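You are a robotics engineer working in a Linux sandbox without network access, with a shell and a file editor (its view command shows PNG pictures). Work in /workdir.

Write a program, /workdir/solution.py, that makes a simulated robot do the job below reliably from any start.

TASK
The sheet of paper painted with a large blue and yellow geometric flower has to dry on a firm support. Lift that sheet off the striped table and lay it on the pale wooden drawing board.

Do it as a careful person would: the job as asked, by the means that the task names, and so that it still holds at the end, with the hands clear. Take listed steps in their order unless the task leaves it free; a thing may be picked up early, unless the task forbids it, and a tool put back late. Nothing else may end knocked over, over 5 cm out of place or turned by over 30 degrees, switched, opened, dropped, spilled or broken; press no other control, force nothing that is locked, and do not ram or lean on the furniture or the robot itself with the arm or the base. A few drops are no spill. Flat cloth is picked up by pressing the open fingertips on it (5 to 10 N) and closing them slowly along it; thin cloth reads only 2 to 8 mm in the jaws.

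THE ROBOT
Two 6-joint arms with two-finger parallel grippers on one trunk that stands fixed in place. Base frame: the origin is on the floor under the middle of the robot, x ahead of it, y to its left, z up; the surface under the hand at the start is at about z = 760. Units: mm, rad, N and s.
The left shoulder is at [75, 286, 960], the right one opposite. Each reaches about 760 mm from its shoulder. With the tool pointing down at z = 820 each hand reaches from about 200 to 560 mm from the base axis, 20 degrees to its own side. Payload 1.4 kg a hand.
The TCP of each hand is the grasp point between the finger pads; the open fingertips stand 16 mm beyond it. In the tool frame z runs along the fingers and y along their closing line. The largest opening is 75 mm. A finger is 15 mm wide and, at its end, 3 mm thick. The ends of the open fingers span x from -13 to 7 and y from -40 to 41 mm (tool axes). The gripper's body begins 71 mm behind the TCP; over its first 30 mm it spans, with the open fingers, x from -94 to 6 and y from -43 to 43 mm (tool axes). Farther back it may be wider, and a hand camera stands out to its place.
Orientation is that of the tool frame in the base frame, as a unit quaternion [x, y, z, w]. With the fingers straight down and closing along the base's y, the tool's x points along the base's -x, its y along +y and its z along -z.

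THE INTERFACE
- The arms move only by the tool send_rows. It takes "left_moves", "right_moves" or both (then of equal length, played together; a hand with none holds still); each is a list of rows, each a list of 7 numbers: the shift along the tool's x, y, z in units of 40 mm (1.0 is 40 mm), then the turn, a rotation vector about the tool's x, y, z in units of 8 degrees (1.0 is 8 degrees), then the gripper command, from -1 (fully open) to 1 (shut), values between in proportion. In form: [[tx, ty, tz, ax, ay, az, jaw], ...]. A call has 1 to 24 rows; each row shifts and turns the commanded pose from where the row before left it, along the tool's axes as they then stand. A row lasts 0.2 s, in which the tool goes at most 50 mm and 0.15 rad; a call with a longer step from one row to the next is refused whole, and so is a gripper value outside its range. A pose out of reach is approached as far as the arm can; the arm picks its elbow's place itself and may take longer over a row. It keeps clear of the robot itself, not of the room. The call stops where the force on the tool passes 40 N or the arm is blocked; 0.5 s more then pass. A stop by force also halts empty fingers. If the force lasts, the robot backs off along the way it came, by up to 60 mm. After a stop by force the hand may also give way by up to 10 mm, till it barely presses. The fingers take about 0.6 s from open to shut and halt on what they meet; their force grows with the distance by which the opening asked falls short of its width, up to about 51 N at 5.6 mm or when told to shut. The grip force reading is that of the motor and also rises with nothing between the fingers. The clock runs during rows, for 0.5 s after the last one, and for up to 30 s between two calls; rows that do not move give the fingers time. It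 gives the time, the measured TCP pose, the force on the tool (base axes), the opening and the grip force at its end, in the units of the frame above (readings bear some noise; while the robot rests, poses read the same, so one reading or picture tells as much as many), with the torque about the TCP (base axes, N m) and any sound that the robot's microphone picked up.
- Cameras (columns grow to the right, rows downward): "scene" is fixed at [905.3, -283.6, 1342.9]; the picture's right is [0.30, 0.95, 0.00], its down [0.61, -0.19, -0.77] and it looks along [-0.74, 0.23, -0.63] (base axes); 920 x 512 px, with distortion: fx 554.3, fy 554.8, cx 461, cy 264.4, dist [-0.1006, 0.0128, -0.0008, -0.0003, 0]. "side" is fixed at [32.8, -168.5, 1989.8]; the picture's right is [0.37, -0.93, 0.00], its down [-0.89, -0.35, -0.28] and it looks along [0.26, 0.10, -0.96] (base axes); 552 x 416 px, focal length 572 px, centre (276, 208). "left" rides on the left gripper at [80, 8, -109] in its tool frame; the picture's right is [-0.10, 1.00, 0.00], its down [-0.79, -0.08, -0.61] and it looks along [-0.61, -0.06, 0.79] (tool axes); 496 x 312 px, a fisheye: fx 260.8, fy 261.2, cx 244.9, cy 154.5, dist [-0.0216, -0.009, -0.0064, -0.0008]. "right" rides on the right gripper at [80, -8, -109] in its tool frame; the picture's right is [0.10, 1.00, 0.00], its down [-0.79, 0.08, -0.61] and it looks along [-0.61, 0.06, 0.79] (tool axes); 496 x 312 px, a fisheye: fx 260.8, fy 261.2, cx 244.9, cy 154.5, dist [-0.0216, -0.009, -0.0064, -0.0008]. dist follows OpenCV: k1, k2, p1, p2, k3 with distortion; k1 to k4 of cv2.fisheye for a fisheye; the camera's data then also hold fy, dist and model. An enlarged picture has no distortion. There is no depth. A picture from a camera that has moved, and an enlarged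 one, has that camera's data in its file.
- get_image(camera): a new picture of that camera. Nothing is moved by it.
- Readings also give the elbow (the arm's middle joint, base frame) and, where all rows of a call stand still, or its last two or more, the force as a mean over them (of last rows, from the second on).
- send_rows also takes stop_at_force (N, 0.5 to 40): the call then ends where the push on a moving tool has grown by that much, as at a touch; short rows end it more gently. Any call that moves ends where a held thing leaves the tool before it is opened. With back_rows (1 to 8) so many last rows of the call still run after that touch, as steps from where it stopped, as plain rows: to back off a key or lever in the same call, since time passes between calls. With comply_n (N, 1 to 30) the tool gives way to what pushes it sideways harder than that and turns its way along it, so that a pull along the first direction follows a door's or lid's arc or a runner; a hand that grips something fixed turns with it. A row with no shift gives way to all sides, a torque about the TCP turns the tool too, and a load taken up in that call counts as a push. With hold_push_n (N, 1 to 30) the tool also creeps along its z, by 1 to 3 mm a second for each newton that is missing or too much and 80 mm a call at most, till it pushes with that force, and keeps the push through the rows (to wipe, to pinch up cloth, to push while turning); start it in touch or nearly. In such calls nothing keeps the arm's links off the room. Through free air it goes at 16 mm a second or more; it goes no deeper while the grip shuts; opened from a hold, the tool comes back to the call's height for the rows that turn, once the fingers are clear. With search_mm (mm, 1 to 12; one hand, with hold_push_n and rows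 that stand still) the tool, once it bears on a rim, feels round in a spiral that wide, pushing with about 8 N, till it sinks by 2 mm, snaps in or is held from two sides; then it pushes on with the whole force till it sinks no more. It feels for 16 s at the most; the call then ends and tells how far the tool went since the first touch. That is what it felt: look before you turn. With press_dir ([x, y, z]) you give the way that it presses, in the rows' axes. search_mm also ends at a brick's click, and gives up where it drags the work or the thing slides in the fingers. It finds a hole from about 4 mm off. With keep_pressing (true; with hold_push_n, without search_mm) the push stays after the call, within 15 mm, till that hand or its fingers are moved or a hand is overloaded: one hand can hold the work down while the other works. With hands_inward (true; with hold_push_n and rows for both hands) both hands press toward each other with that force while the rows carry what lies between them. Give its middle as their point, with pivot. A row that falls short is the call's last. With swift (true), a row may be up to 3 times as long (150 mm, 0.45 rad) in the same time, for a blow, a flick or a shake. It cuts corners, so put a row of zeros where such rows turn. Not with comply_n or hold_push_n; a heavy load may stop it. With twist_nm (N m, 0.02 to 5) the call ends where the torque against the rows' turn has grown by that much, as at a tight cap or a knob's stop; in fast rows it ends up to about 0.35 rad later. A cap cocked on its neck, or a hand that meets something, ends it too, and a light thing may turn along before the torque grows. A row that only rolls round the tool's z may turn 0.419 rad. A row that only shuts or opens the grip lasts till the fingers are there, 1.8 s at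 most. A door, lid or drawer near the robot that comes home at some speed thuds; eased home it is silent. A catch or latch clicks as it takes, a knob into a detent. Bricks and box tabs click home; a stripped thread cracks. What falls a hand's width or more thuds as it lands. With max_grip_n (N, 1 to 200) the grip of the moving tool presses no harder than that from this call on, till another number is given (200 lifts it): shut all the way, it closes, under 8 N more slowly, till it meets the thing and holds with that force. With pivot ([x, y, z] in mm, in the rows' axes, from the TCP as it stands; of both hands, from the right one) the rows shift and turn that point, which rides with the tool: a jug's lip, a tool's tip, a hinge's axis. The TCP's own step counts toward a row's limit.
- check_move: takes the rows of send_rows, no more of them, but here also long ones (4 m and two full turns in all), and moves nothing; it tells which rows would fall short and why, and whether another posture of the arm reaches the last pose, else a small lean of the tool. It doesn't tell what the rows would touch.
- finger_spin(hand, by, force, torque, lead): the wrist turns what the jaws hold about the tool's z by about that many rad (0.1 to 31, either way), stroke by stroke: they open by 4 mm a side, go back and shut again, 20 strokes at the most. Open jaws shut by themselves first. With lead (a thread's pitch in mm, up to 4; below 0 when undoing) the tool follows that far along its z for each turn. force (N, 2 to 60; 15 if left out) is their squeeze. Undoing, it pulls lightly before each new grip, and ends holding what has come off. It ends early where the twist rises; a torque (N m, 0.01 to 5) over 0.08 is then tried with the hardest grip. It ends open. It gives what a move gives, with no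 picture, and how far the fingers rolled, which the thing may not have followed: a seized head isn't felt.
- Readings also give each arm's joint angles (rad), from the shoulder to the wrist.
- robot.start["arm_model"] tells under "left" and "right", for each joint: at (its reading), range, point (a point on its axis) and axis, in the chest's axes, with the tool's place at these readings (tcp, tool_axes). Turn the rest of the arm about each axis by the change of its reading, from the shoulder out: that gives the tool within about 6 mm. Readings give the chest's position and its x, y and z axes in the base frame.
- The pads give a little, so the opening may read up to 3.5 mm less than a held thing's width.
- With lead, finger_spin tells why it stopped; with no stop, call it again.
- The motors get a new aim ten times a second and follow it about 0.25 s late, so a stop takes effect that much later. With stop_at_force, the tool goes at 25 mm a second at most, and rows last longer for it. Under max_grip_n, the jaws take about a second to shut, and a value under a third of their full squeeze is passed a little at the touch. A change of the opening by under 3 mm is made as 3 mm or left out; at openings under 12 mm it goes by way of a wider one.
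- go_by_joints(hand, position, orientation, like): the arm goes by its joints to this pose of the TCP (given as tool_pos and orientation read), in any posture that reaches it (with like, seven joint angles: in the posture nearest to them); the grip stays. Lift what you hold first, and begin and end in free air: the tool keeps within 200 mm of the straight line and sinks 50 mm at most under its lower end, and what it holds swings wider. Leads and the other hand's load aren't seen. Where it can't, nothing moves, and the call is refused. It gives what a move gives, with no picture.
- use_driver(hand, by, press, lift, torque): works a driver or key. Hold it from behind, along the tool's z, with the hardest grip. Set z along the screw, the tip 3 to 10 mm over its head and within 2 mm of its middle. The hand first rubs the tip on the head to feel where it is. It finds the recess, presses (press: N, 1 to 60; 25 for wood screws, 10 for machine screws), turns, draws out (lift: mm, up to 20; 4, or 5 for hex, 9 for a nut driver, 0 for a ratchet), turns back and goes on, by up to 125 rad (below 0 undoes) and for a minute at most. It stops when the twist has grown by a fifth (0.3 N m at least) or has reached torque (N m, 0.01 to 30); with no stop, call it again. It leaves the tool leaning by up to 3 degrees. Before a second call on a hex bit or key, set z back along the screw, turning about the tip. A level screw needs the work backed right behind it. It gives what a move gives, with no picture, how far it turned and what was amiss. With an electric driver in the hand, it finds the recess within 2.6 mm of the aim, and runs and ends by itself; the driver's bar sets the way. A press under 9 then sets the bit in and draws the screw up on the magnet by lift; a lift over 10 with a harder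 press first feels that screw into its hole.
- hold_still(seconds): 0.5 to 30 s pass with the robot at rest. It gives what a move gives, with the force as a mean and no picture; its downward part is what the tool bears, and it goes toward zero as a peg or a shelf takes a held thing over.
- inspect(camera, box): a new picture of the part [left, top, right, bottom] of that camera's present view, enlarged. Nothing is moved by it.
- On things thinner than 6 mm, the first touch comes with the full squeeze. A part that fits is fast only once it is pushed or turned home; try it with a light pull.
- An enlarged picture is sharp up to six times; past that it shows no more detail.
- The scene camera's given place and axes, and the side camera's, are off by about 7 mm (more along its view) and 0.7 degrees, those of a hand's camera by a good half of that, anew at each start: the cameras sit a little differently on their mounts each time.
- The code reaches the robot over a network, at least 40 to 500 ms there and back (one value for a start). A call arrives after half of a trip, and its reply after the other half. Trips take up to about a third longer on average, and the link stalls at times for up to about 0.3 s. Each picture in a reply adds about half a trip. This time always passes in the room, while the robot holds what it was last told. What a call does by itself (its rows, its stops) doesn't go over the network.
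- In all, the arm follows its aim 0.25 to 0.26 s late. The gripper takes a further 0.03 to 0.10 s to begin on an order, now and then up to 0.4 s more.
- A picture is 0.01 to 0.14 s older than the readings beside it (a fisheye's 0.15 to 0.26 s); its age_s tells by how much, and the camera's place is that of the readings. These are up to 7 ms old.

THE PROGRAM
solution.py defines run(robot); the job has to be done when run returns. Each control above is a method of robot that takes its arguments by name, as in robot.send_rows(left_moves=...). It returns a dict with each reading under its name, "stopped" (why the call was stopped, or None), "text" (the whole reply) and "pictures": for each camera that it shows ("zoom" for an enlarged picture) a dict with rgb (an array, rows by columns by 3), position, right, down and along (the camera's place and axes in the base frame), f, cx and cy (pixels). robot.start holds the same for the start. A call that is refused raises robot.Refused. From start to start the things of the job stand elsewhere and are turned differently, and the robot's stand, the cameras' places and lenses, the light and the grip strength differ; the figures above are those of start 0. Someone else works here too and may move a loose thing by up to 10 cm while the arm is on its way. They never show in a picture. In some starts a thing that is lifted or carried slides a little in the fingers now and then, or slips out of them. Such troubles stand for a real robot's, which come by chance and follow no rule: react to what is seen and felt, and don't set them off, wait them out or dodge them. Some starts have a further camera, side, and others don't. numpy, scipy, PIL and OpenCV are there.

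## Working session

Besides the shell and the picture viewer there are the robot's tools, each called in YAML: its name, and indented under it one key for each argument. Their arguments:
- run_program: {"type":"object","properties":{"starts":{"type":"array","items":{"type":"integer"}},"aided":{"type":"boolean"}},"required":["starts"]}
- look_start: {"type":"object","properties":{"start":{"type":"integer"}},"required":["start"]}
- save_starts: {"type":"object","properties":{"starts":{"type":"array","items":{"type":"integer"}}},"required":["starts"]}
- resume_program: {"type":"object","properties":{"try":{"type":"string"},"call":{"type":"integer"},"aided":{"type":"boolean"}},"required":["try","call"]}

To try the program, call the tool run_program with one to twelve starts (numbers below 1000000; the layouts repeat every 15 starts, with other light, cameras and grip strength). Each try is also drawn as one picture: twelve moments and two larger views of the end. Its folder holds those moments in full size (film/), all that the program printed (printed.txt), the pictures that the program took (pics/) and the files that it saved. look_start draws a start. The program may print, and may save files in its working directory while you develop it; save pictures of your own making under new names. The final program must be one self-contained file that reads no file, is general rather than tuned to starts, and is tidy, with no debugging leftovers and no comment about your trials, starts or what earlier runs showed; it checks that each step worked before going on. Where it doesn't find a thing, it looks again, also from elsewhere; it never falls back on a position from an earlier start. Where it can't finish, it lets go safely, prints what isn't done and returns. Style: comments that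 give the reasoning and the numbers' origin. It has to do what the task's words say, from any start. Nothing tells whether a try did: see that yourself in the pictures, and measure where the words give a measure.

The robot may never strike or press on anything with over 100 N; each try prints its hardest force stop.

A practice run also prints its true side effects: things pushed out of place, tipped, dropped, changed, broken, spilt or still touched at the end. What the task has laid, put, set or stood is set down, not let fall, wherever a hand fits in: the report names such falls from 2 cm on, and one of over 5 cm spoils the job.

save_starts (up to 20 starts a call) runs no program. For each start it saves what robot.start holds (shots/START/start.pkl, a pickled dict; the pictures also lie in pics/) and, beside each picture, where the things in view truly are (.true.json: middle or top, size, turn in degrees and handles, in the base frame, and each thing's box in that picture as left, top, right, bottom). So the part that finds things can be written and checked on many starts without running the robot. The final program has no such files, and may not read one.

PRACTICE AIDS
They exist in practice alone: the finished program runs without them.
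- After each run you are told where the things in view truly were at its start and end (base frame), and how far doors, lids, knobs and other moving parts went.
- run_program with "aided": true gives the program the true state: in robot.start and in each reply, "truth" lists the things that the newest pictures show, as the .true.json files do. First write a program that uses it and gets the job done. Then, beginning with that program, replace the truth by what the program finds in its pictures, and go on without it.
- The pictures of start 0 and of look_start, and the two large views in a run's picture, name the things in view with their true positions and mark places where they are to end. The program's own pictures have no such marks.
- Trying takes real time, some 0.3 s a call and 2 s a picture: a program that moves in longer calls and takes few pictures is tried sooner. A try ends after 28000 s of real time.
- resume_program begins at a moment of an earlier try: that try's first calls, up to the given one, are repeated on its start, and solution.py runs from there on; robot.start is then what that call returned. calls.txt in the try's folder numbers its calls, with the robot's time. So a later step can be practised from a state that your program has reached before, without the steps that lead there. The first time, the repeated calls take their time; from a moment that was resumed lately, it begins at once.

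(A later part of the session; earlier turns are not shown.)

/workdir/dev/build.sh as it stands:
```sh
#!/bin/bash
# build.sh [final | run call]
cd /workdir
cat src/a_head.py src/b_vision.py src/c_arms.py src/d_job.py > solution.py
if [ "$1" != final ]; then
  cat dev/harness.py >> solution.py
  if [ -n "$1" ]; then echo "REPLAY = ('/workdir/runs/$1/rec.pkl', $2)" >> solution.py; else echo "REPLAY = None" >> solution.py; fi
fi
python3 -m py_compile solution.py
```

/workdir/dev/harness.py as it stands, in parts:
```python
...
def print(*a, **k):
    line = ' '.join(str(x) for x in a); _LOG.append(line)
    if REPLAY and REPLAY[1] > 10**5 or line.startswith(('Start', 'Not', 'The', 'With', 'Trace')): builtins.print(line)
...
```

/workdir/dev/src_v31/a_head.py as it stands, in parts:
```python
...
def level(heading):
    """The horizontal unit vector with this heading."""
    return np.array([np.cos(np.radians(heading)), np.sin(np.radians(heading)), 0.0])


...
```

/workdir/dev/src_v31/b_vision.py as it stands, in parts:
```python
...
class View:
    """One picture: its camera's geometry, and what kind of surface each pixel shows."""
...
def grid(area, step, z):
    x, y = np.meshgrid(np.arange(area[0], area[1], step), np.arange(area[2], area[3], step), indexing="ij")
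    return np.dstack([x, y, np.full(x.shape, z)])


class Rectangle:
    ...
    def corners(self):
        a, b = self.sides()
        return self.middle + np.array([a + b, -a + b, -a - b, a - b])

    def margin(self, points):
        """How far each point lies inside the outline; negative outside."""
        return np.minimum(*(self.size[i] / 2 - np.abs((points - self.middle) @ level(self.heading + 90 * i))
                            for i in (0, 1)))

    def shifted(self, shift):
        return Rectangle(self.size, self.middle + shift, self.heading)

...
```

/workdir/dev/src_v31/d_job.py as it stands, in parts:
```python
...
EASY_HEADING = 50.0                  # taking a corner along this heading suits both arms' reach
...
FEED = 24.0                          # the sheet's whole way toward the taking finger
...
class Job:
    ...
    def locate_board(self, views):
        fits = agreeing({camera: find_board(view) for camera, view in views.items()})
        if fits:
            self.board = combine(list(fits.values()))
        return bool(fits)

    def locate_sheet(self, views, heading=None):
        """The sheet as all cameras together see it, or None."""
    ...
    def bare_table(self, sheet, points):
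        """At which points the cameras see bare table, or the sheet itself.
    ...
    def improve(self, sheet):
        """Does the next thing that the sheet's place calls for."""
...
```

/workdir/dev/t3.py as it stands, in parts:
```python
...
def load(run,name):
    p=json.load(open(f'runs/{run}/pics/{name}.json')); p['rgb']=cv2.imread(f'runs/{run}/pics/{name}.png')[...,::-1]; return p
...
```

```bash
cd /workdir; cat -n src/d_job.py
```

```text
     1	
     2	
     3	# ---------------------------------------------------------------- the job
     4	
     5	EASY_HEADING = 50.0                  # taking a corner along this heading suits both arms' reach
     6	OPEN, NARROW = 50.0, 16.0            # jaws: room for a corner to rise between them; one fingertip pressing
     7	STOP_LEANS, RAMP = (20, 24, 28), 52  # the taking pad is first a stop for the corner, then a slope it slides up
     8	HOLD_LEANS = (45, 52, 60)            # at 60 the holding hand's body clears the table by only 15 mm
     9	SKEW = 15.0                          # swings the gripper's wide side up and away from the paint box
    10	CORNER_HEIGHT = 2.5                  # the painted paper curls up by this much at its corners
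    11	HOLD_DISTANCE = 135.0                # corner to holding finger: enough free paper to bend without a crease
    12	FEED = 24.0                          # the sheet's whole way toward the taking finger
    13	STAND_FORCE = 7.0                    # keeps the taking fingertip on its spot while the readings drift by 10 mm
    14	HOLD_FORCE, DRAG_FORCE = 4.0, 1.2    # paper slides on wood at about 0.3 of the load, and not on the fingertip
    15	GRIP_HEIGHT = 24.0                   # with the fingertip this high, the sheet bends no tighter than it springs back
    16	GRIP_TO_MIDDLE = 66.0                # half the diagonal is 111 mm, of which 45 end up in the jaws
    17	CARRY_HEIGHT = 160.0                 # the sheet hangs 140 mm below the fingertip
    18	CLOSE_UP = [150, 80, 260, 170]       # the lower fingertip and what lies before it, in the hand's picture
    19	
    20	
    21	class Press:
    22	    """A fingertip set down on the sheet, which holds it there or drags it along."""
    23	
    24	    def __init__(self, rig, arm, spot, axes):
    25	        rig.move(arm.goal(spot + UP * 25, axes, NARROW), seconds=1.4)
    26	        rig.touch_down(arm, spot, axes)
    27	        self.arm, self.tip, self.axes = arm, arm.tip(), arm.pose()[1]
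    28	
    29	    def drag(self, shift):
    30	        self.tip = self.tip + shift
    31	        return self.arm.goal(self.tip, self.axes, push=shift / np.linalg.norm(shift) * DRAG_FORCE - UP * HOLD_FORCE)
    32	
    33	    def release(self, drift=0.0):
    34	        return self.arm.goal(self.tip + drift + UP * 25, self.axes)
    35	
    36	
    37	class Job:
    38	    def __init__(self, robot):
    39	        self.rig = Rig(robot)
    40	        self.taker, self.helper = self.rig.arms["right"], self.rig.arms["left"]
    41	        self.board = None
    42	        self.sightings = {}          # camera: (view, fit) of the sheet at the latest look
    43	        self.heading = EASY_HEADING  # the way the taking hand points
    44	        self.failures = 0            # attempts in a row that came to nothing
    45	        self.spare = level(0) * 10   # reach that plans leave for the errors of cameras, readings and slides
    46	
    47	    # ---- looking
    48	
    49	    def look_round(self, *cameras):
    50	        return {camera: self.rig.look(camera) for camera in self.rig.tints if not cameras or camera in cameras}
    51	
    52	    def surface(self, point):
    53	        """The point on the table or the board that lies under this one."""
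    54	        return flat(point) + UP * (BOARD_Z if self.board and self.board.margin(point) > 0 else TABLE_Z)
    55	
    56	    def locate_board(self, views):
    57	        fits = agreeing({camera: find_board(view) for camera, view in views.items()})
    58	        if fits:
    59	            self.board = combine(list(fits.values()))
    60	        return bool(fits)
    61	
    62	    def locate_sheet(self, views, heading=None):
    63	        """The sheet as all cameras together see it, or None."""
    64	        fits = {camera: find_sheet(view, TABLE_Z + 1) for camera, view in views.items()}
    65	        for camera, found in fits.items():
    66	            if found and self.surface(found[0].middle)[2] > TABLE_Z:
    67	                fits[camera] = find_sheet(views[camera], BOARD_Z + 1)
    68	        fits = agreeing(fits, heading)
    69	        self.sightings = {camera: (views[camera], fit) for camera, fit in fits.items()}
    70	        return combine(list(fits.values())) if fits else None
    71	
    72	    def lookout(self, arm, turn=0):
    73	        """A hand high on its own side, out of the fixed cameras' way.
    74	
    75	        Wide open and skewed by 30 degrees, the fingers leave its camera a free view of the work.
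    76	        """
    77	        tip, heading = ([360, -250, 1000], 125) if arm is self.taker else ([360, 350, 980], -130)
    78	        return arm.goal(np.array(tip, float), arm.posture(heading + turn, 0, 30), 75.0)
    79	
    80	    def take_stock(self):
    81	        """Finds board and sheet from the lookouts; where one is missing, looks again with the hands turned."""
    82	        for turn in (0, -25, 25):
    83	            if turn:
    84	                self.rig.move(self.lookout(self.taker, turn), self.lookout(self.helper, turn))
    85	            views = self.look_round()
    86	            sheet = self.locate_sheet(views) if self.locate_board(views) else None
    87	            if sheet:
    88	                return sheet
    89	        raise Trouble("the painting or the board is not to be seen")
    90	
    91	    # ---- making room
    92	
    93	    def corner_of(self, sheet, heading):
    94	        """The corner whose way inward is nearest to this heading, and that way."""
    95	        quarter = round(wrap(heading - sheet.heading - 225) / 90)
    96	        return self.surface(sheet.corners()[quarter % 4]), wrap(sheet.heading + 225 + 90 * quarter)
    97	
    98	    def stance(self, corner, heading, pull=0.0):
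    99	        """The taking hand's lean and the holding hand's axes for this corner; None if either cannot reach."""
   100	        taker, helper, ahead = self.taker, self.helper, level(heading)
   101	        met, spot = corner + ahead * pull, corner + ahead * HOLD_DISTANCE
   102	        if taker.reaches(OPEN, taker.posture(heading, RAMP, SKEW), [met]):
   103	            stop = taker.lean_for(OPEN, heading, STOP_LEANS, [met])
   104	            hold = helper.lean_for(NARROW, heading - 90, HOLD_LEANS, [spot + UP * 25, spot + ahead * pull])
   105	            if stop and hold:
   106	                return stop, helper.posture(heading - 90, hold)
   107	        return None
   108	
   109	    def bare_table(self, sheet, points):
   110	        """At which points the cameras see bare table, or the sheet itself.
   111	
   112	        Each picture is read relative to its own fit of the sheet, which cancels that camera's error.
   113	        Tall things and blur hide more table than they cover, so a vote against counts half.
   114	        """
   115	        votes = sum(view.sample(view.bright * (view.wood - view.paper / 2),
   116	                                fit.middle + (points - sheet.middle) @ fit.onto(sheet), fit.error)
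   117	                    for view, fit in self.sightings.values())
   118	        return ((votes > 0.2) & (self.board.margin(points) < -5)) | (sheet.margin(points) > -6)
   119	
   120	    def ways_to_room(self, sheet, slide_cost):
   121	        """Ways to get room for taking a corner, the best first, as (corner, heading, shift, pull).
   122	
   123	        A short pull away from the corner is part of picking up. Any other shift takes a slide
   124	        of its own, which counts as slide_cost and has None for its pull.
   125	        """
   126	        points = sheet.middle + grid([-240, 241] * 2, 4.0, 0)
   127	        blocked = points[~self.bare_table(sheet, points)]
   128	
   129	        def cost(way):
   130	            corner, heading, shift, pull = way
   131	            length = np.linalg.norm(shift)
   132	            # The fingertip needs bare table around the corner, and the camera wood to see it against.
   133	            near = np.linalg.norm(blocked - corner - shift, axis=1) < 30
   134	            # The sheet is stiff: what it runs into is shoved aside, or turns it. Never pressed
   135	            # quite at its middle, it also strays by a tenth of the way.
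   136	            hits = sum((sheet.shifted(shift * part).margin(blocked) > -3 - length * part / 10).sum()
   137	                       for part in (0.5, 1))
   138	            hits += (sheet.shifted(shift - level(heading) * FEED).margin(blocked[~near]) > -1).sum()
   139	            # That circle holds 177 points; five hits are as bad as all of it blocked.
   140	            return (near.sum() / 177 + hits / 5 + length / 200 + abs(heading - EASY_HEADING) / 200
   141	                    + (slide_cost if pull is None else 0))
   142	
   143	        ways = []
   144	        for wish in (EASY_HEADING - 30, EASY_HEADING + 60):
   145	            corner, heading = self.corner_of(sheet, wish)
   146	            ways += [(corner, heading, level(heading) * pull, pull) for pull in (0, 8, 16, 24)]
   147	            ways += [(corner, heading, shift, None) for shift in grid([-90, 91] * 2, 15.0, 0).reshape(-1, 3)
   148	                     if shift.any()]
   149	        return sorted(ways, key=cost)
   150	
   151	    def slide(self, spot, shift):
   152	        """Drags the sheet by one fingertip pressed on it at spot."""
   153	        rig, taker = self.rig, self.taker
   154	        postures = (taker.posture(heading, lean) for lean in (30, 50) for heading in (60, 90, 30, 120))
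   155	        axes = next((axes for axes in postures if taker.reaches(NARROW, axes, [spot + UP * 130, spot, spot + shift])),
   156	                    None)
   157	        if axes is None:
   158	            raise Trouble("the painting is out of reach")
   159	        rig.move(taker.goal(spot + UP * 130, axes, NARROW))
   160	        press = Press(rig, taker, spot, axes)
   161	        steps = int(np.linalg.norm(shift) // 30) + 1
   162	        for _ in range(steps):
   163	            rig.move(press.drag(shift / steps), seconds=1.2)
   164	        rig.move(press.release(), seconds=0.8)
   165	
   166	    # ---- picking up
   167	
   168	    def approach(self, sheet, heading, lean, axes):
   169	        """Brings both hands over the sheet and has each find its true place against it. Gives the corner."""
   170	        rig, taker, helper = self.rig, self.taker, self.helper
   171	        corner, heading = self.corner_of(sheet, heading)
   172	        standby = corner + level(heading) * (HOLD_DISTANCE - 30) + level(heading + 90) * 110 + UP * 130
   173	        for height in (50, 70, 90):
   174	            rig.move(taker.goal(corner + (UP - level(heading) / 2) * height, taker.posture(heading, lean), OPEN),
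   175	                     helper.goal(standby, axes, NARROW))
   176	            finger = find_finger(rig.look("right", CLOSE_UP), taker)
   177	            if finger is not None:
   178	                taker.camera_at -= finger @ taker.pose()[1]
   179	            now = self.locate_sheet(self.look_round(), sheet.heading)
   180	            # The cameras disagree by up to 35 mm. A difference that comes back is theirs, not a move.
   181	            if now and np.linalg.norm(now.middle - sheet.middle) > 35 * (1 + self.failures):
   182	                raise Trouble("the painting has been moved")
   183	            if finger is not None and "right" in self.sightings:
   184	                for side, arm in rig.arms.items():
   185	                    if side in self.sightings:
   186	                        arm.correct(*self.sightings[side], now)
   187	                corner, self.heading = self.corner_of(now, heading)
   188	                return corner
   189	        raise Trouble("the right hand gets no clear view of the painting")
   190	
   191	    def corner_offset(self, plane, height=0.0, reach=18):
   192	        """How far the corner lies ahead of the pad and to the left of its middle; None if it is not seen."""
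   193	        taker = self.taker
   194	        view, tip = self.rig.look("right", CLOSE_UP), taker.tip()
   195	        near = tip + plane[0] * 8 + UP * (CORNER_HEIGHT - height)
   196	        corner = find_corner(view, taker, near, heading_of(plane[0]), reach)
   197	        # The pad lies 2.7 mm ahead of the finger's lowest edge: its thickness, at the stopping lean.
   198	        return None if corner is None else plane @ (corner - tip) - [2.7, -0.5]
   199	
   200	    def meet_corner(self, press, corner, plane, lean):
   201	        """Stands the lower finger on the table before the corner and feeds the corner against its pad."""
   202	        rig, taker = self.rig, self.taker
   203	        axes = taker.posture(heading_of(plane[0]), lean)
   204	        rig.move(taker.goal(corner - plane[0] * 12 + UP * 18, axes), seconds=0.8)
   205	        offset = self.corner_offset(plane, taker.tip()[2] - corner[2], reach=24)
   206	        standing = touching = False
   207	        for _ in range(14):
   208	            if offset is None:
   209	                raise Trouble("the corner is not to be seen")
   210	            gap, side = offset
   211	            if touching and abs(side) < 3:       # farther out it slips off the pad's edge
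   212	                return side
   213	            if standing and not touching and 0 < gap < 14 and abs(side) < 1.5 + 0.4 * max(gap, 2.5):
   214	                # The gap reads 1 to 3 mm at contact, so the last step is taken blind, and a little too far.
   215	                touching = gap < 3.2
   216	                step = gap + 1.5 if touching else np.clip(gap - 3, 1.5, 4)
   217	                rig.move(press.drag(-np.array([step, 0.6 * side]) @ plane), seconds=0.6)
   218	            else:
   219	                # A landing is true to about 3 mm, so 8 mm are left.
   220	                spot = flat(taker.tip() + (offset - [8, 0]) @ plane) + UP * corner[2]
   221	                rig.move(taker.goal(spot + UP * 11, axes), seconds=0.6)
   222	                rig.touch_down(taker, spot, axes)
   223	                rig.move(taker.goal(taker.tip(), axes, push=-UP * STAND_FORCE), seconds=0.8)
   224	                standing, touching = True, False
   225	            offset = self.corner_offset(plane)
   226	        raise Trouble("the corner does not meet the pad")
   227	
   228	    def scoop(self, press, plane, lean, side):
   229	        """Tips the finger back into a ramp, feeds the corner up it and closes on it."""
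   230	        rig, taker = self.rig, self.taker
   231	        tip, ahead, heading = taker.tip(), plane[0], heading_of(plane[0])
   232	        for part in (1 / 3, 2 / 3, 1):
   233	            axes = taker.posture(heading, lean + (RAMP - lean) * part, SKEW * part)
   234	            rig.move(taker.goal(tip, axes, push=ahead - UP * STAND_FORCE), press.drag(-ahead * 2), seconds=1.2)
   235	            taker.shift[2] += tip[2] - taker.tip()[2]        # the tip has not left the table, whatever is read
   236	        for _ in range(2):               # a corner that stays down would buckle the sheet under any more feed
   237	            rig.move(press.drag(-ahead * 4), seconds=0.6)
   238	            # The camera looks from the left, so a risen corner appears shifted to the right, or is lost.
   239	            offset = self.corner_offset(plane)
   240	            if offset is None or offset[1] < side - 3.5:
   241	                break
   242	        else:
   243	            raise Trouble("the corner does not ride up the pad")
   244	        rig.move(press.drag(-ahead * 6), seconds=0.6)
   245	        # The fingertip comes off the table first; only then does it go in under the sheet.
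   246	        tip = taker.tip()
   247	        rig.move(taker.goal(tip + ahead * 4 + UP * 6, axes), seconds=1.2)
   248	        rig.move(taker.goal(tip + ahead * 20 + UP * GRIP_HEIGHT, axes, 14), seconds=1.2)
   249	        rig.move(taker.grip(0), seconds=0.8)
   250	        self.check_grip()
   251	
   252	    def holding(self):
   253	        return self.taker.opening == 0 and self.taker.width() > 0.6      # the sheet reads 1.5 mm, empty jaws 0
   254	
   255	    def check_grip(self):
   256	        if not self.holding():
   257	            raise Trouble("the painting is not in the jaws")
   258	
   259	    def pick_up(self, sheet, heading, pull, stance):
   260	        rig, taker = self.rig, self.taker
   261	        corner = self.approach(sheet, heading, *stance)
   262	        stance = self.stance(corner, self.heading, pull)         # anew, since the corrections change the reach
   263	        if stance is None:
   264	            self.spare += level(0) * 10
   265	            raise Trouble("the hands do not reach far enough")
   266	        lean, axes = stance
   267	        plane = np.array([level(self.heading), level(self.heading + 90)])
   268	        press = Press(rig, self.helper, self.surface(corner + plane[0] * HOLD_DISTANCE), axes)
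   269	        # Under load the finger gives way by about 4 mm along its length, which the pull takes back.
   270	        # The short step after it takes up the joints' slack in the direction of the feed.
   271	        rig.move(press.drag(np.array([pull, 4]) @ plane), seconds=1.0)
   272	        rig.move(press.drag(plane[0] * -3), seconds=0.6)
   273	        self.scoop(press, plane, lean, self.meet_corner(press, corner + plane[0] * pull, plane, lean))
   274	        rig.move(press.release(plane[0] * 5), seconds=0.8)
   275	        rig.move(taker.goal(flat(taker.tip()) + UP * (TABLE_Z + CARRY_HEIGHT), taker.posture(self.heading, RAMP, SKEW)),
   276	                 self.lookout(self.helper))
   277	        self.check_grip()
   278	
   279	    # ---- laying down
   280	
   281	    def lay_heading(self):
   282	        """A heading near the arm's easiest, 100, that lays the sheet about square on the board."""
   283	        taker, middle = self.taker, self.board.middle
   284	
   285	        def cost(heading):
   286	            return abs(wrap(heading - self.board.heading - 45, 90)) + (heading - 100) ** 2 / 50
   287	
   288	        for heading in sorted(range(20, 135, 5), key=cost):
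   289	            axes, tip = taker.posture(heading, RAMP, SKEW), middle - level(heading) * GRIP_TO_MIDDLE
   290	            if taker.reaches(0, axes, [tip + UP * CARRY_HEIGHT, tip, tip - level(heading) * 55]):
   291	                return heading
   292	        raise Trouble("the board is out of reach")
   293	
   294	    def carry(self):
   295	        """Brings the sheet over the board, following it if it is moved. Gives the spot for the fingertip."""
   296	        cameras = "scene", "side", "left"
   297	        self.locate_board(self.look_round(*cameras))
   298	        for _ in range(4):
   299	            middle, self.heading = self.board.middle, self.lay_heading()
   300	            spot = middle - level(self.heading) * GRIP_TO_MIDDLE
   301	            self.rig.move(self.taker.goal(flat(spot) + UP * (TABLE_Z + CARRY_HEIGHT),
   302	                                          self.taker.posture(self.heading, RAMP, SKEW)), seconds=2.4)
   303	            self.check_grip()
   304	            self.locate_board(self.look_round(*cameras))
   305	            if np.linalg.norm(self.board.middle - middle) < 25:
   306	                return spot
   307	        raise Trouble("the board does not stay in place")
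   308	
   309	    def set_down(self, spot):
   310	        """Lowers the sheet until most of it lies, then draws the lower finger out from under its corner."""
   311	        rig, taker = self.rig, self.taker
   312	        axes, back = taker.posture(self.heading, RAMP, SKEW), -level(self.heading)
   313	        rig.move(taker.goal(spot + UP * (GRIP_HEIGHT + 4), axes), seconds=2.4)
   314	        rig.move(taker.goal(spot + back * 10 + UP * 15, axes, 30), seconds=1.0)
   315	        rig.move(taker.goal(spot + back * 55 + UP * 15, axes), seconds=1.6)
   316	        rig.move(taker.goal(spot + back * 70 + UP * 90, axes))
   317	
   318	    # ---- the whole
   319	
   320	    def stand_clear(self):
   321	        """Withdraws the hands; after a stop on the way it goes on from where they are."""
   322	        for _ in range(3):
   323	            try:
   324	                return self.withdraw()
   325	            except Trouble as trouble:
   326	                print("Withdrawing again:", trouble)
   327	        raise Trouble("the hands cannot be drawn aside")
   328	
   329	    def withdraw(self):
   330	        """From any state: puts down what is held, lifts the fingertips and draws both hands aside."""
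   331	        rig = self.rig
   332	        if self.holding():
   333	            self.set_down(self.surface(self.taker.tip()))
   334	        for arm in (self.helper, self.taker):
   335	            if arm.tip()[2] < TABLE_Z + 60:
   336	                axes = arm.pose()[1]
   337	                # A finger may have the corner on it, so it backs out, but only once it is unloaded.
   338	                back = -flat(axes[:, 2]) * 50
   339	                rig.move(arm.goal(arm.tip() + UP * 8, axes, max(arm.opening, NARROW)), seconds=0.6)
   340	                rig.move(arm.goal(arm.tip() + back + UP * 20, axes), seconds=1.2)
   341	                rig.move(arm.goal(arm.tip() + UP * 70, axes))
   342	        for arm in rig.arms.values():
   343	            arm.forget_correction()      # it holds only near the posture in which it was found
   344	        rig.move(self.lookout(self.taker), self.lookout(self.helper))
   345	
   346	    def improve(self, sheet):
   347	        """Does the next thing that the sheet's place calls for."""
   348	        margin = self.board.margin(sheet.middle)
   349	        if margin > -30:
   350	            # It already lies on the board in part: pressed where the board bears it, it slides on.
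   351	            toward = flat(self.board.middle - sheet.middle)
   352	            inset = toward / np.linalg.norm(toward) * max(0, 25 - margin)
   353	            return self.slide(self.surface(sheet.middle + inset), toward)
   354	        # After two failures at one place, another place is preferred.
   355	        for corner, heading, shift, pull in self.ways_to_room(sheet, 0.4 if self.failures < 2 else -0.4):
   356	            if pull is not None:
   357	                stance = self.stance(corner + self.spare, heading, pull)
   358	                if stance:
   359	                    self.pick_up(sheet, heading, pull, stance)
   360	                    return self.set_down(self.carry())
   361	            elif self.stance(corner + shift + 2 * self.spare, heading):
   362	                return self.slide(self.surface(sheet.middle), shift)
   363	        # Far off: half way to where both hands reach well.
   364	        return self.slide(self.surface(sheet.middle), flat([540, -50, 0] - sheet.middle) / 2)
   365	
   366	    def do(self):
   367	        """Looks and acts in turn until the sheet is seen lying well on the board."""
   368	        for tries_left in range(12, -1, -1):
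   369	            self.stand_clear()
   370	            sheet = self.take_stock()
   371	            # 10 mm to spare cover what the cameras may be off by.
   372	            if self.board.margin(sheet.corners()).min() > 10 and np.linalg.norm(sheet.middle - self.board.middle) < 35:
   373	                return
   374	            if tries_left == 0:
   375	                raise Trouble("the painting does not lie well on the board")
   376	            try:
   377	                self.improve(sheet)
   378	                self.failures = 0
   379	            except (Trouble, self.rig.robot.Refused) as trouble:
   380	                print("Starting over:", trouble)
   381	                self.failures += 1
   382	
   383	
   384	def run(robot):
   385	    try:
   386	        Job(robot).do()
   387	        print("The painting lies on the drawing board.")
   388	    except (Trouble, robot.Refused) as trouble:
   389	        print("Not done:", trouble)
```

```bash
cd /workdir; cat dev/harness.py dev/faults.py dev/faults2.py dev/t15.py dev/lg.sh; ls runs | tail -20
```

```text
# ---- development harness
import pickle, traceback
np.set_printoptions(suppress=True, precision=1, linewidth=200)
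class Recorder:
    def __init__(s, robot, replay=None, upto=0):
        s.robot, s.log, s.replay, s.upto = robot, [], replay, upto
        s.start = replay[0][2] if replay else robot.start
        s.Refused = getattr(robot, 'Refused', RuntimeError)
        s.log.append(('start', {}, dict(s.start)))
    def __getattr__(s, name):
        def call(**k):
            n = len(s.log)
            if s.replay and n <= s.upto:
                if n >= len(s.replay): raise SystemExit('end of record')
                assert s.replay[n][0] == name, (n, name, s.replay[n][0])
                r = s.replay[n][2]
                if name == 'send_rows':
                    for key in k:
                        old = s.replay[n][1].get(key)
                        if key.endswith('moves') and (old is None or np.shape(old) != np.shape(k[key]) or np.abs(np.array(old) - k[key]).max() > 1e-3): print('   (replayed call differs)')
                    k = s.replay[n][1]
            else:
                r = getattr(s.robot, name)(**k)
            s.log.append((name, k, dict(r)))
            out = '[%d] %.1f %s' % (n, r.get('clock', 0), name if name != 'send_rows' else '')
            if name == 'send_rows':
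                for side in ('right', 'left'):
                    if side + '_moves' in k: out += ' %s %s F%s w %.1f/%.0f' % (side[0].upper(), np.array(r[side + '_tool_pos']), np.array(r[side + '_ft_force']), r[side + '_grip_width'], r[side + '_gripper_force'])
                out += ' ' + str(r['stopped'] or '') + ''.join(' %s: %s' % (a, v) for a, v in r.items() if 'reach' in a or 'sound' in a)
            else:
                out += ' ' + str(k.get('camera', ''))
                for t in r.get('truth') or []:
                    if t['name'] == 'flower painting': out += ' TRUE %s %s top %d open %s' % (np.array(t['centre']).astype(int), ' '.join(str(np.array(c).astype(int)) for c in t['own_corners']), t['top_z'], t['lies_open'])
            print(out)
            return r
        return call
_run = run
import builtins
_LOG = []
def print(*a, **k):
    line = ' '.join(str(x) for x in a); _LOG.append(line)
    if REPLAY and REPLAY[1] > 10**5 or line.startswith(('Start', 'Not', 'The', 'With', 'Trace')): builtins.print(line)
def _spy(cls, name, show):
    f = getattr(cls, name)
    def g(self, *a, **k):
        r = f(self, *a, **k); show(self, r, *a); return r
    setattr(cls, name, g)
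_spy(Job, 'corner_offset', lambda j, r, *a: print('corner', r))
_spy(Job, 'locate_sheet', lambda j, r, *a: print('sheet', *['%s %s %.0f;' % (c, f.middle[:2].round(), wrap(f.heading, 180)) for c, (v, f) in j.sightings.items()]))
_spy(Job, 'take_stock', lambda j, r, *a: print('Stock', r and r.middle.round(), j.board and j.board.middle.round(), r and j.board.margin(r.corners()).min().round()))
def _pre(cls, name, show):
    f = getattr(cls, name)
    def g(self, *a, **k):
        show(self, *a); return f(self, *a, **k)
    setattr(cls, name, g)
_pre(Job, 'slide', lambda j, spot, shift: print('The slide', spot, shift))
_pre(Job, 'pick_up', lambda j, sh, h, pull, st: print('The pick: heading %.0f pull %d leans %d %.0f' % (h, pull, st[0], np.degrees(np.arccos(-st[1][2, 2])))))
_spy(Arm, 'correct', lambda j, r, *a: print('correct', j.side, j.shift, np.degrees(rotvec(j.tilt))))
def run(robot):
    replay = pickle.load(open(REPLAY[0], 'rb')) if REPLAY else None
    rec = Recorder(robot, replay, REPLAY[1] if REPLAY else 0)
    try: _run(rec)
    except Exception: print(traceback.format_exc())
    finally:
        if robot is not None: pickle.dump(rec.log, open('rec.pkl', 'wb')); open('log.txt', 'w').write('\n'.join(_LOG) + '\n')

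# ---- injected faults (development only), chosen by the layout
_run2 = run
def run(robot):
    x = round(next(t for t in robot.start['truth'] if t['name'] == 'drawing board')['centre'][0])
    kind = {338: 'lift', 291: 'board', 375: 'off', 337: 'half'}.get(x)
    print('The fault:', kind, x)
    done = []
    carry, set_down = Job.carry, Job.set_down
    def drop(j):
        done.append(1); j.rig.move(j.taker.grip(12), seconds=1.0); j.rig.move(j.taker.grip(0), seconds=1.0)
    def carry2(j):
        if not done and kind == 'lift': drop(j)
        if not done and kind == 'half':
            j.rig.move(j.taker.goal((j.taker.tip() + j.board.middle - level(100) * 66 + UP * 160) / 2, j.taker.posture(75, RAMP, SKEW)), seconds=1.5); drop(j)
        spot = carry(j)
        if not done and kind == 'board': drop(j); j.check_grip()
        if not done and kind == 'off': done.append(1); spot = spot + [20, -120, 0]
        return spot
    Job.carry = carry2
    _run2(robot)

# ---- development only: as if there were no side camera
_init = Rig.__init__
def _init2(self, robot):
    _init(self, robot); del self.tints['side']
Rig.__init__ = _init2
import sys,pickle,glob,json
exec(''.join(open('src/'+f).read() for f in ('a_head.py','b_vision.py','c_arms.py','d_job.py'))); np.set_printoptions(suppress=True,precision=0,linewidth=200)
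rows=[]
for run_ in sys.argv[1:]:
    L=pickle.load(open('runs/%s/rec.pkl'%run_,'rb'))
    class R: start=L[0][2]
    j=Job(R); rig=j.rig; rig.state=L[1][2]; v={}
    for name,k,r in L[2:]:
        if name!='get_image': break
        c=k['camera']; v[c]=View(r['pictures'][c],rig.arms.get(c),rig.tints[c])
    j.locate_board(v); sheet=j.locate_sheet(v); P=sheet.middle+grid([-180,181]*2,1.5,0); ims=[]
    for c,(view,fit) in j.sightings.items():
        ims.append(np.clip(view.sample(view.rgb,fit.middle+(P-sheet.middle)@fit.onto(sheet),fit.error)*1.2,0,255)[::-1,::-1,::-1].astype(np.uint8).copy()); cv2.putText(ims[-1],c,(2,14),0,.5,(0,0,255),2)
    while len(ims)<4: ims.append(ims[0]*0)
    b=j.bare_table(sheet,P); b=np.dstack([b*255.,b*255.,b*255.]); b[sheet.margin(P)>0]=(0,200,0); ims.append(b[::-1,::-1].astype(np.uint8))
    rows.append(np.hstack(ims)); out=[]
    j.slide=lambda spot,shift: out.append('SLIDE %s'%shift[:2])
    j.pick_up=lambda sh,h,pull,st: out.append('h%.0f p%d l%d/%.0f'%(h,pull,st[0],np.degrees(np.arccos(-st[1][2,2]))))
    j.carry=lambda:0; j.set_down=lambda a:0
    S=dict(j.sightings)
    for drop in ((),('side',),('side','scene'),('side','left')):
        j.sightings={c:x for c,x in S.items() if c not in drop}
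        if j.sightings: j.improve(sheet)
    print(run_,out)
cv2.imwrite('dev/m.jpg',np.vstack(rows[:5]),[1,90])
#!/bin/bash
# lg.sh run first last
sed -n "$2,$3p" runs/$1/log.txt | sed -E 's/TRUE (\[[^]]*\]) \[[^]]*\] (\[[^]]*\]) \[[^]]*\] (\[[^]]*\])/\1 C1 \2/; s/ open 0.0//; s/ top [0-9]+//; s/ 0.0 (inspect right|get_image)//; s/array//g; s/  +/ /g; s/\[ /[/g' | grep -vE '^\[[0-9]+\] (left|side|right) ' | cut -c1-${4:-170}
029_start529
030_start600
030_start601
030_start603
030_start604
030_start605
030_start611
030_start612
030_start614
031_start611
031_start612
031_start618
031_start620
031_start626
031_start641
031_start656
032_start103
032_start14
032_start201
032_start4
```

```bash
cd /workdir; cp -r src dev/src_v32; python3 dev/t15.py 030_start600 030_start601 030_start603 030_start604 030_start605 030_start611 030_start612 030_start614 031_start618 031_start620 031_start626 031_start641 031_start656 > /tmp/before.txt; cat /tmp/before.txt
python3 - <<'E'
p='src/d_job.py'; s=open(p).read()
a=s.index("        return ((votes > 0.2)"); b=s.index("        ways = []")
s=s[:a]+'''        return (votes > 0.2) | (sheet.margin(points) > -6)

    def ways_to_room(self, sheet, slide_cost):
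        """Ways to get room for taking a corner, the best first, as (corner, heading, shift, pull).

        A short pull away from the corner is part of picking up. Any other shift takes a slide
        of its own, which counts as slide_cost and has None for its pull.
        """
        points = sheet.middle + grid([-240, 241] * 2, 4.0, 0)
        on_board = self.board.margin(points) > -5
        blocked = on_board | ~self.bare_table(sheet, points)
        points, on_board = points[blocked], on_board[blocked]

        def cost(way):
            corner, heading, shift, pull = way
            length = np.linalg.norm(shift)
            # The fingertip needs bare table around the corner, and the camera wood to see it against.
            near = np.linalg.norm(points - corner - shift, axis=1) < 30
            # The sheet is stiff: what it runs into is shoved aside, or turns it. Never pressed
            # quite at its middle, it also strays by a tenth of the way.
            midway, at_end = (sheet.shifted(shift * part).margin(points) > -3 - length * part / 10 for part in (0.5, 1))
            fed = ~near & (sheet.shifted(shift - level(heading) * FEED).margin(points) > -1)
            hits = sum((swept & ~on_board).sum() for swept in (midway, at_end, fed))
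            # The board takes no harm, and a sheet that has slipped may lie partly on it already.
            hits += min(((at_end | fed) & on_board).sum(), 10)
            # The circle at the corner holds 177 points; five hits are as bad as all of it blocked.
            return (near.sum() / 177 + hits / 5 + length / 200 + abs(heading - EASY_HEADING) / 200
                    + (slide_cost if pull is None else 0))

'''+s[b:]
open(p,'w').write(s)
E
python3 dev/t15.py 030_start600 030_start601 030_start603 030_start604 030_start605 030_start611 030_start612 030_start614 031_start618 031_start620 031_start626 031_start641 031_start656 > /tmp/after.txt; diff /tmp/before.txt /tmp/after.txt && echo same; grep -E '^(Stock|The|Start)' runs/032_start14/log.txt
```

```text
030_start600 ['h47 p8 l20/52', 'h47 p8 l20/52', 'h47 p8 l20/52', 'h47 p8 l20/52']
030_start601 ['h47 p8 l20/45', 'h47 p8 l20/45', 'h47 p8 l20/45', 'h47 p8 l20/45']
030_start603 ['h48 p8 l24/60', 'h48 p8 l24/60', 'h48 p8 l24/60', 'h48 p8 l24/60']
030_start604 ['h47 p8 l20/60', 'h47 p8 l20/60', 'h47 p8 l20/60', 'h47 p0 l20/60']
030_start605 ['h47 p0 l20/45', 'h47 p0 l20/45', 'h47 p0 l20/45', 'h47 p0 l20/45']
030_start611 ['h47 p16 l24/60', 'h47 p16 l24/60', 'h47 p16 l24/60', 'h47 p16 l24/60']
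030_start612 ['h47 p8 l20/60', 'h47 p8 l20/60', 'h47 p8 l20/60', 'h47 p8 l20/60']
030_start614 ['h48 p8 l20/45', 'h48 p8 l20/45', 'h48 p8 l20/45', 'h48 p8 l20/45']
031_start618 ['h48 p8 l24/60', 'h48 p8 l24/60', 'h48 p8 l24/60', 'h48 p8 l24/60']
031_start620 ['h48 p0 l20/45', 'h48 p0 l20/45', 'h48 p0 l20/45', 'h48 p0 l20/45']
031_start626 ['h48 p24 l28/60', 'h48 p24 l28/60', 'h48 p24 l28/60', 'h48 p24 l28/60']
031_start641 ['h47 p16 l24/60', 'h47 p16 l24/60', 'h47 p16 l24/60', 'h47 p16 l24/60']
031_start656 ['h47 p16 l24/60', 'h47 p16 l24/60', 'h47 p16 l24/60', 'h47 p16 l24/60']
6c6
< 030_start611 ['h47 p16 l24/60', 'h47 p16 l24/60', 'h47 p16 l24/60', 'h47 p16 l24/60']
---
> 030_start611 ['h47 p24 l28/60', 'h47 p24 l28/60', 'h47 p24 l28/60', 'h47 p24 l28/60']
12,13c12,13
< 031_start641 ['h47 p16 l24/60', 'h47 p16 l24/60', 'h47 p16 l24/60', 'h47 p16 l24/60']
< 031_start656 ['h47 p16 l24/60', 'h47 p16 l24/60', 'h47 p16 l24/60', 'h47 p16 l24/60']
---
> 031_start641 ['h47 p24 l28/60', 'h47 p24 l28/60', 'h47 p24 l28/60', 'h47 p24 l28/60']
> 031_start656 ['h47 p24 l28/60', 'h47 p24 l28/60', 'h47 p24 l28/60', 'h47 p24 l28/60']
The fault: half 337
Stock [593. -19. 761.] [340. 217. 766.] -224.0
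The pick: heading 47 pull 8 leans 20 45
Starting over: the painting is not in the jaws
Stock [493. 103. 761.] [338. 220. 766.] -137.0
The slide [493.  102.8 760. ] [15.  0.  0.]
Stock [510. 102. 761.] [338. 220. 766.] -152.0
The slide [509.6 101.8 760. ] [15.  0.  0.]
Stock [524. 106. 761.] [339. 220. 766.] -165.0
The slide [524.1 106.3 760. ] [15.  0.  0.]
Stock [531. 107. 761.] [338. 219. 766.] -171.0
The slide [530.8 107.  760. ] [15.  0.  0.]
Stock [546. 108. 761.] [341. 217. 766.] -184.0
The slide [545.9 108.3 760. ] [15.  0.  0.]
Stock [557. 108. 761.] [341. 216. 766.] -194.0
The slide [557.1 107.9 760. ] [ 30. -45.   0.]
Stock [583.  55. 761.] [341. 217. 766.] -224.0
The pick: heading 65 pull 0 leans 28 45
Stock [330. 220. 767.] [341. 216. 766.] 30.0
The painting lies on the drawing board.
```

```bash
cd /workdir; python3 dev/t15.py 030_start611 031_start641 031_start626 030_start612 >/dev/null; cat > dev/t16.py <<'E'
import sys,pickle,glob,json
src=sys.argv[1]
exec(''.join(open(src+'/'+f).read().replace('return sorted(ways, key=cost)','self.C=cost; return sorted(ways, key=cost)') for f in ('a_head.py','b_vision.py','c_arms.py','d_job.py'))); np.set_printoptions(suppress=True,precision=0,linewidth=200)
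for run_ in sys.argv[2:]:
    L=pickle.load(open('runs/%s/rec.pkl'%run_,'rb'))
    class R: start=L[0][2]
    j=Job(R); rig=j.rig; rig.state=L[1][2]; v={}
    for name,k,r in L[2:]:
        if name!='get_image': break
        c=k['camera']; v[c]=View(r['pictures'][c],rig.arms.get(c),rig.tints[c])
    j.locate_board(v); sheet=j.locate_sheet(v)
    W=j.ways_to_room(sheet,0.4)
    print(run_,'gap',j.board.margin(sheet.corners()).max().round(),[(round(w[1]),w[2][:2].round(),w[3],round(j.C(w),2)) for w in W[:5]])
E
python3 dev/t16.py dev/src_v32 030_start611 031_start641 031_start626; python3 dev/t16.py src 030_start611 031_start641 031_start626
```

```text
030_start611 gap -14.0 [(47, array([11., 12.]), 16, np.float64(0.09)), (47, array([16., 18.]), 24, np.float64(0.13)), (137, array([-0.,  0.]), 0, np.float64(0.44)), (47, array([15., 15.]), None, np.float64(0.52)), (47, array([15.,  0.]), None, np.float64(0.55))]
031_start641 gap -17.0 [(47, array([11., 12.]), 16, np.float64(0.1)), (47, array([16., 18.]), 24, np.float64(0.14)), (137, array([-0.,  0.]), 0, np.float64(0.43)), (47, array([15., 15.]), None, np.float64(0.52)), (47, array([15.,  0.]), None, np.float64(0.54))]
031_start626 gap -11.0 [(48, array([16., 18.]), 24, np.float64(0.13)), (48, array([11., 12.]), 16, np.float64(0.29)), (138, array([-0.,  0.]), 0, np.float64(0.44)), (48, array([15., 15.]), None, np.float64(0.52)), (48, array([15.,  0.]), None, np.float64(0.53))]
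030_start611 gap -14.0 [(47, array([16., 18.]), 24, np.float64(0.33)), (47, array([30.,  0.]), None, np.float64(0.59)), (137, array([-0.,  0.]), 0, np.float64(0.64)), (47, array([15., 15.]), None, np.float64(0.72)), (47, array([15.,  0.]), None, np.float64(0.75))]
031_start641 gap -17.0 [(47, array([16., 18.]), 24, np.float64(0.14)), (137, array([-0.,  0.]), 0, np.float64(0.43)), (47, array([11., 12.]), 16, np.float64(0.5)), (47, array([15., 15.]), None, np.float64(0.52)), (47, array([15.,  0.]), None, np.float64(0.54))]
031_start626 gap -11.0 [(48, array([30.,  0.]), None, np.float64(0.58)), (48, array([16., 18.]), 24, np.float64(0.73)), (48, array([30., 15.]), None, np.float64(0.78)), (48, array([ 30., -15.]), None, np.float64(0.81)), (48, array([ 15., -15.]), None, np.float64(0.81))]
```

View /workdir/dev/m.jpg

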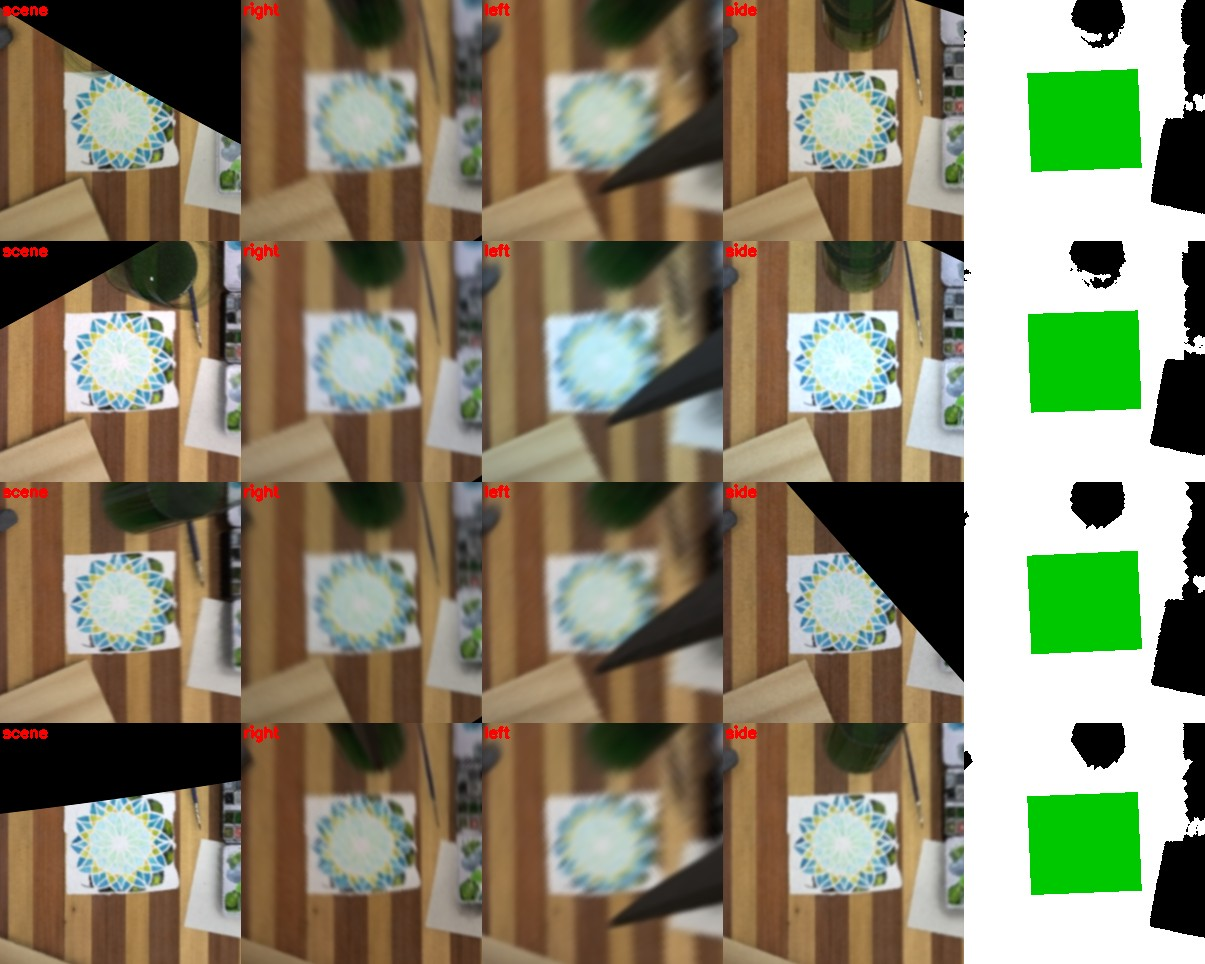

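```bash
cd /workdir; python3 - <<'E'
p='src/d_job.py'; s=open(p).read()
s=s.replace("        return (votes > 0.2) | (sheet.margin(points) > -6)\n","        return ((votes > 0.2) & (self.board.margin(points) < -5)) | (sheet.margin(points) > -6)\n")
s=s.replace('''        on_board = self.board.margin(points) > -5
        blocked = on_board | ~self.bare_table(sheet, points)
        points, on_board = points[blocked], on_board[blocked]
''','''        points = points[~self.bare_table(sheet, points) | (self.board.margin(points) > 0)]
        on_board = self.board.margin(points) > -5
''')
open(p,'w').write(s)
E
python3 dev/t15.py 030_start600 030_start601 030_start603 030_start604 030_start605 030_start611 030_start612 030_start614 031_start618 031_start620 031_start626 031_start641 031_start656 > /tmp/after.txt; diff /tmp/before.txt /tmp/after.txt && echo same
cat > dev/t17.py <<'E'
import sys,pickle
exec(''.join(open('src/'+f).read() for f in ('a_head.py','b_vision.py','c_arms.py','d_job.py'))); np.set_printoptions(suppress=True,precision=0,linewidth=200)
for run_ in sys.argv[1:]:
    L=pickle.load(open('runs/%s/rec.pkl'%run_,'rb'))
    class R: start=L[0][2]
    j=Job(R); rig=j.rig
    j.slide=lambda spot,shift: print('   SLIDE %s'%shift[:2])
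    j.pick_up=lambda sh,h,pull,st: print('   h%.0f p%d l%d/%.0f'%(h,pull,st[0],np.degrees(np.arccos(-st[1][2,2]))))
    j.carry=lambda:0; j.set_down=lambda a:0
    for i,(name,k,r) in enumerate(L):
        if name=='send_rows' and r['right_tool_pos'][2]>960 and r['right_grip_width']>70 and i+4<len(L) and L[i+1][0]=='get_image':
            rig.state=r; v={}
            for name,k,r in L[i+1:]:
                if name!='get_image': break
                c=k['camera']; v[c]=View(r['pictures'][c],rig.arms.get(c),rig.tints[c])
            j.locate_board(v); sheet=j.locate_sheet(v); print(run_,i,sheet.middle,j.board.margin(sheet.middle).round(),j.board.margin(sheet.corners()).max().round(),end=''); j.improve(sheet)
E
python3 dev/t17.py 032_start14 032_start4 032_start103 032_start201
```

```text
same
032_start14 1 [593. -19. 761.] -139.0 -55.0   h47 p8 l20/45
032_start14 50 [492. 103. 761.] -30.0 77.0   h71 p0 l20/45
032_start14 64 [509. 102. 761.] -47.0 59.0   SLIDE [ 75. -60.]
032_start14 77 [524. 106. 761.] -60.0 44.0   SLIDE [ 60. -60.]
032_start14 90 [533. 105. 761.] -70.0 34.0   SLIDE [ 45. -30.]
032_start14 104 [545. 108. 761.] -79.0 25.0   SLIDE [ 30. -30.]
032_start14 118 [556. 108. 761.] -90.0 13.0   SLIDE [ 30. -45.]
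032_start14 133 [582.  55. 761.] -121.0 -19.0   h64 p0 l28/45
032_start14 186 [329. 221. 767.] 122.0 78.0   SLIDE [12. -4.]
032_start4 1 [629. -76. 761.] -123.0 -47.0   h47 p8 l20/60
032_start4 53 [385.  67. 767.] 44.0 91.0   SLIDE [-19. 136.]
032_start4 70 [374. 207. 767.] 127.0 74.0   SLIDE [-8. -2.]
032_start103 1 [536. -68. 761.] -103.0 -25.0   h47 p8 l20/45
032_start103 48 [288.  47. 767.] 133.0 64.0   SLIDE [ -1. -15.]
032_start201 1 [588. -70. 761.] -129.0 -44.0   h47 p8 l20/45
032_start201 47 [581. -84. 761.] -142.0 -62.0   h51 p24 l20/45
032_start201 96 [330. 172. 767.] 130.0 81.0   SLIDE [14.  6.]
```

```bash
cd /workdir; dev/build.sh && cat dev/faults.py >> solution.py && python3 -m py_compile solution.py && echo ok
```

```text
ok
```

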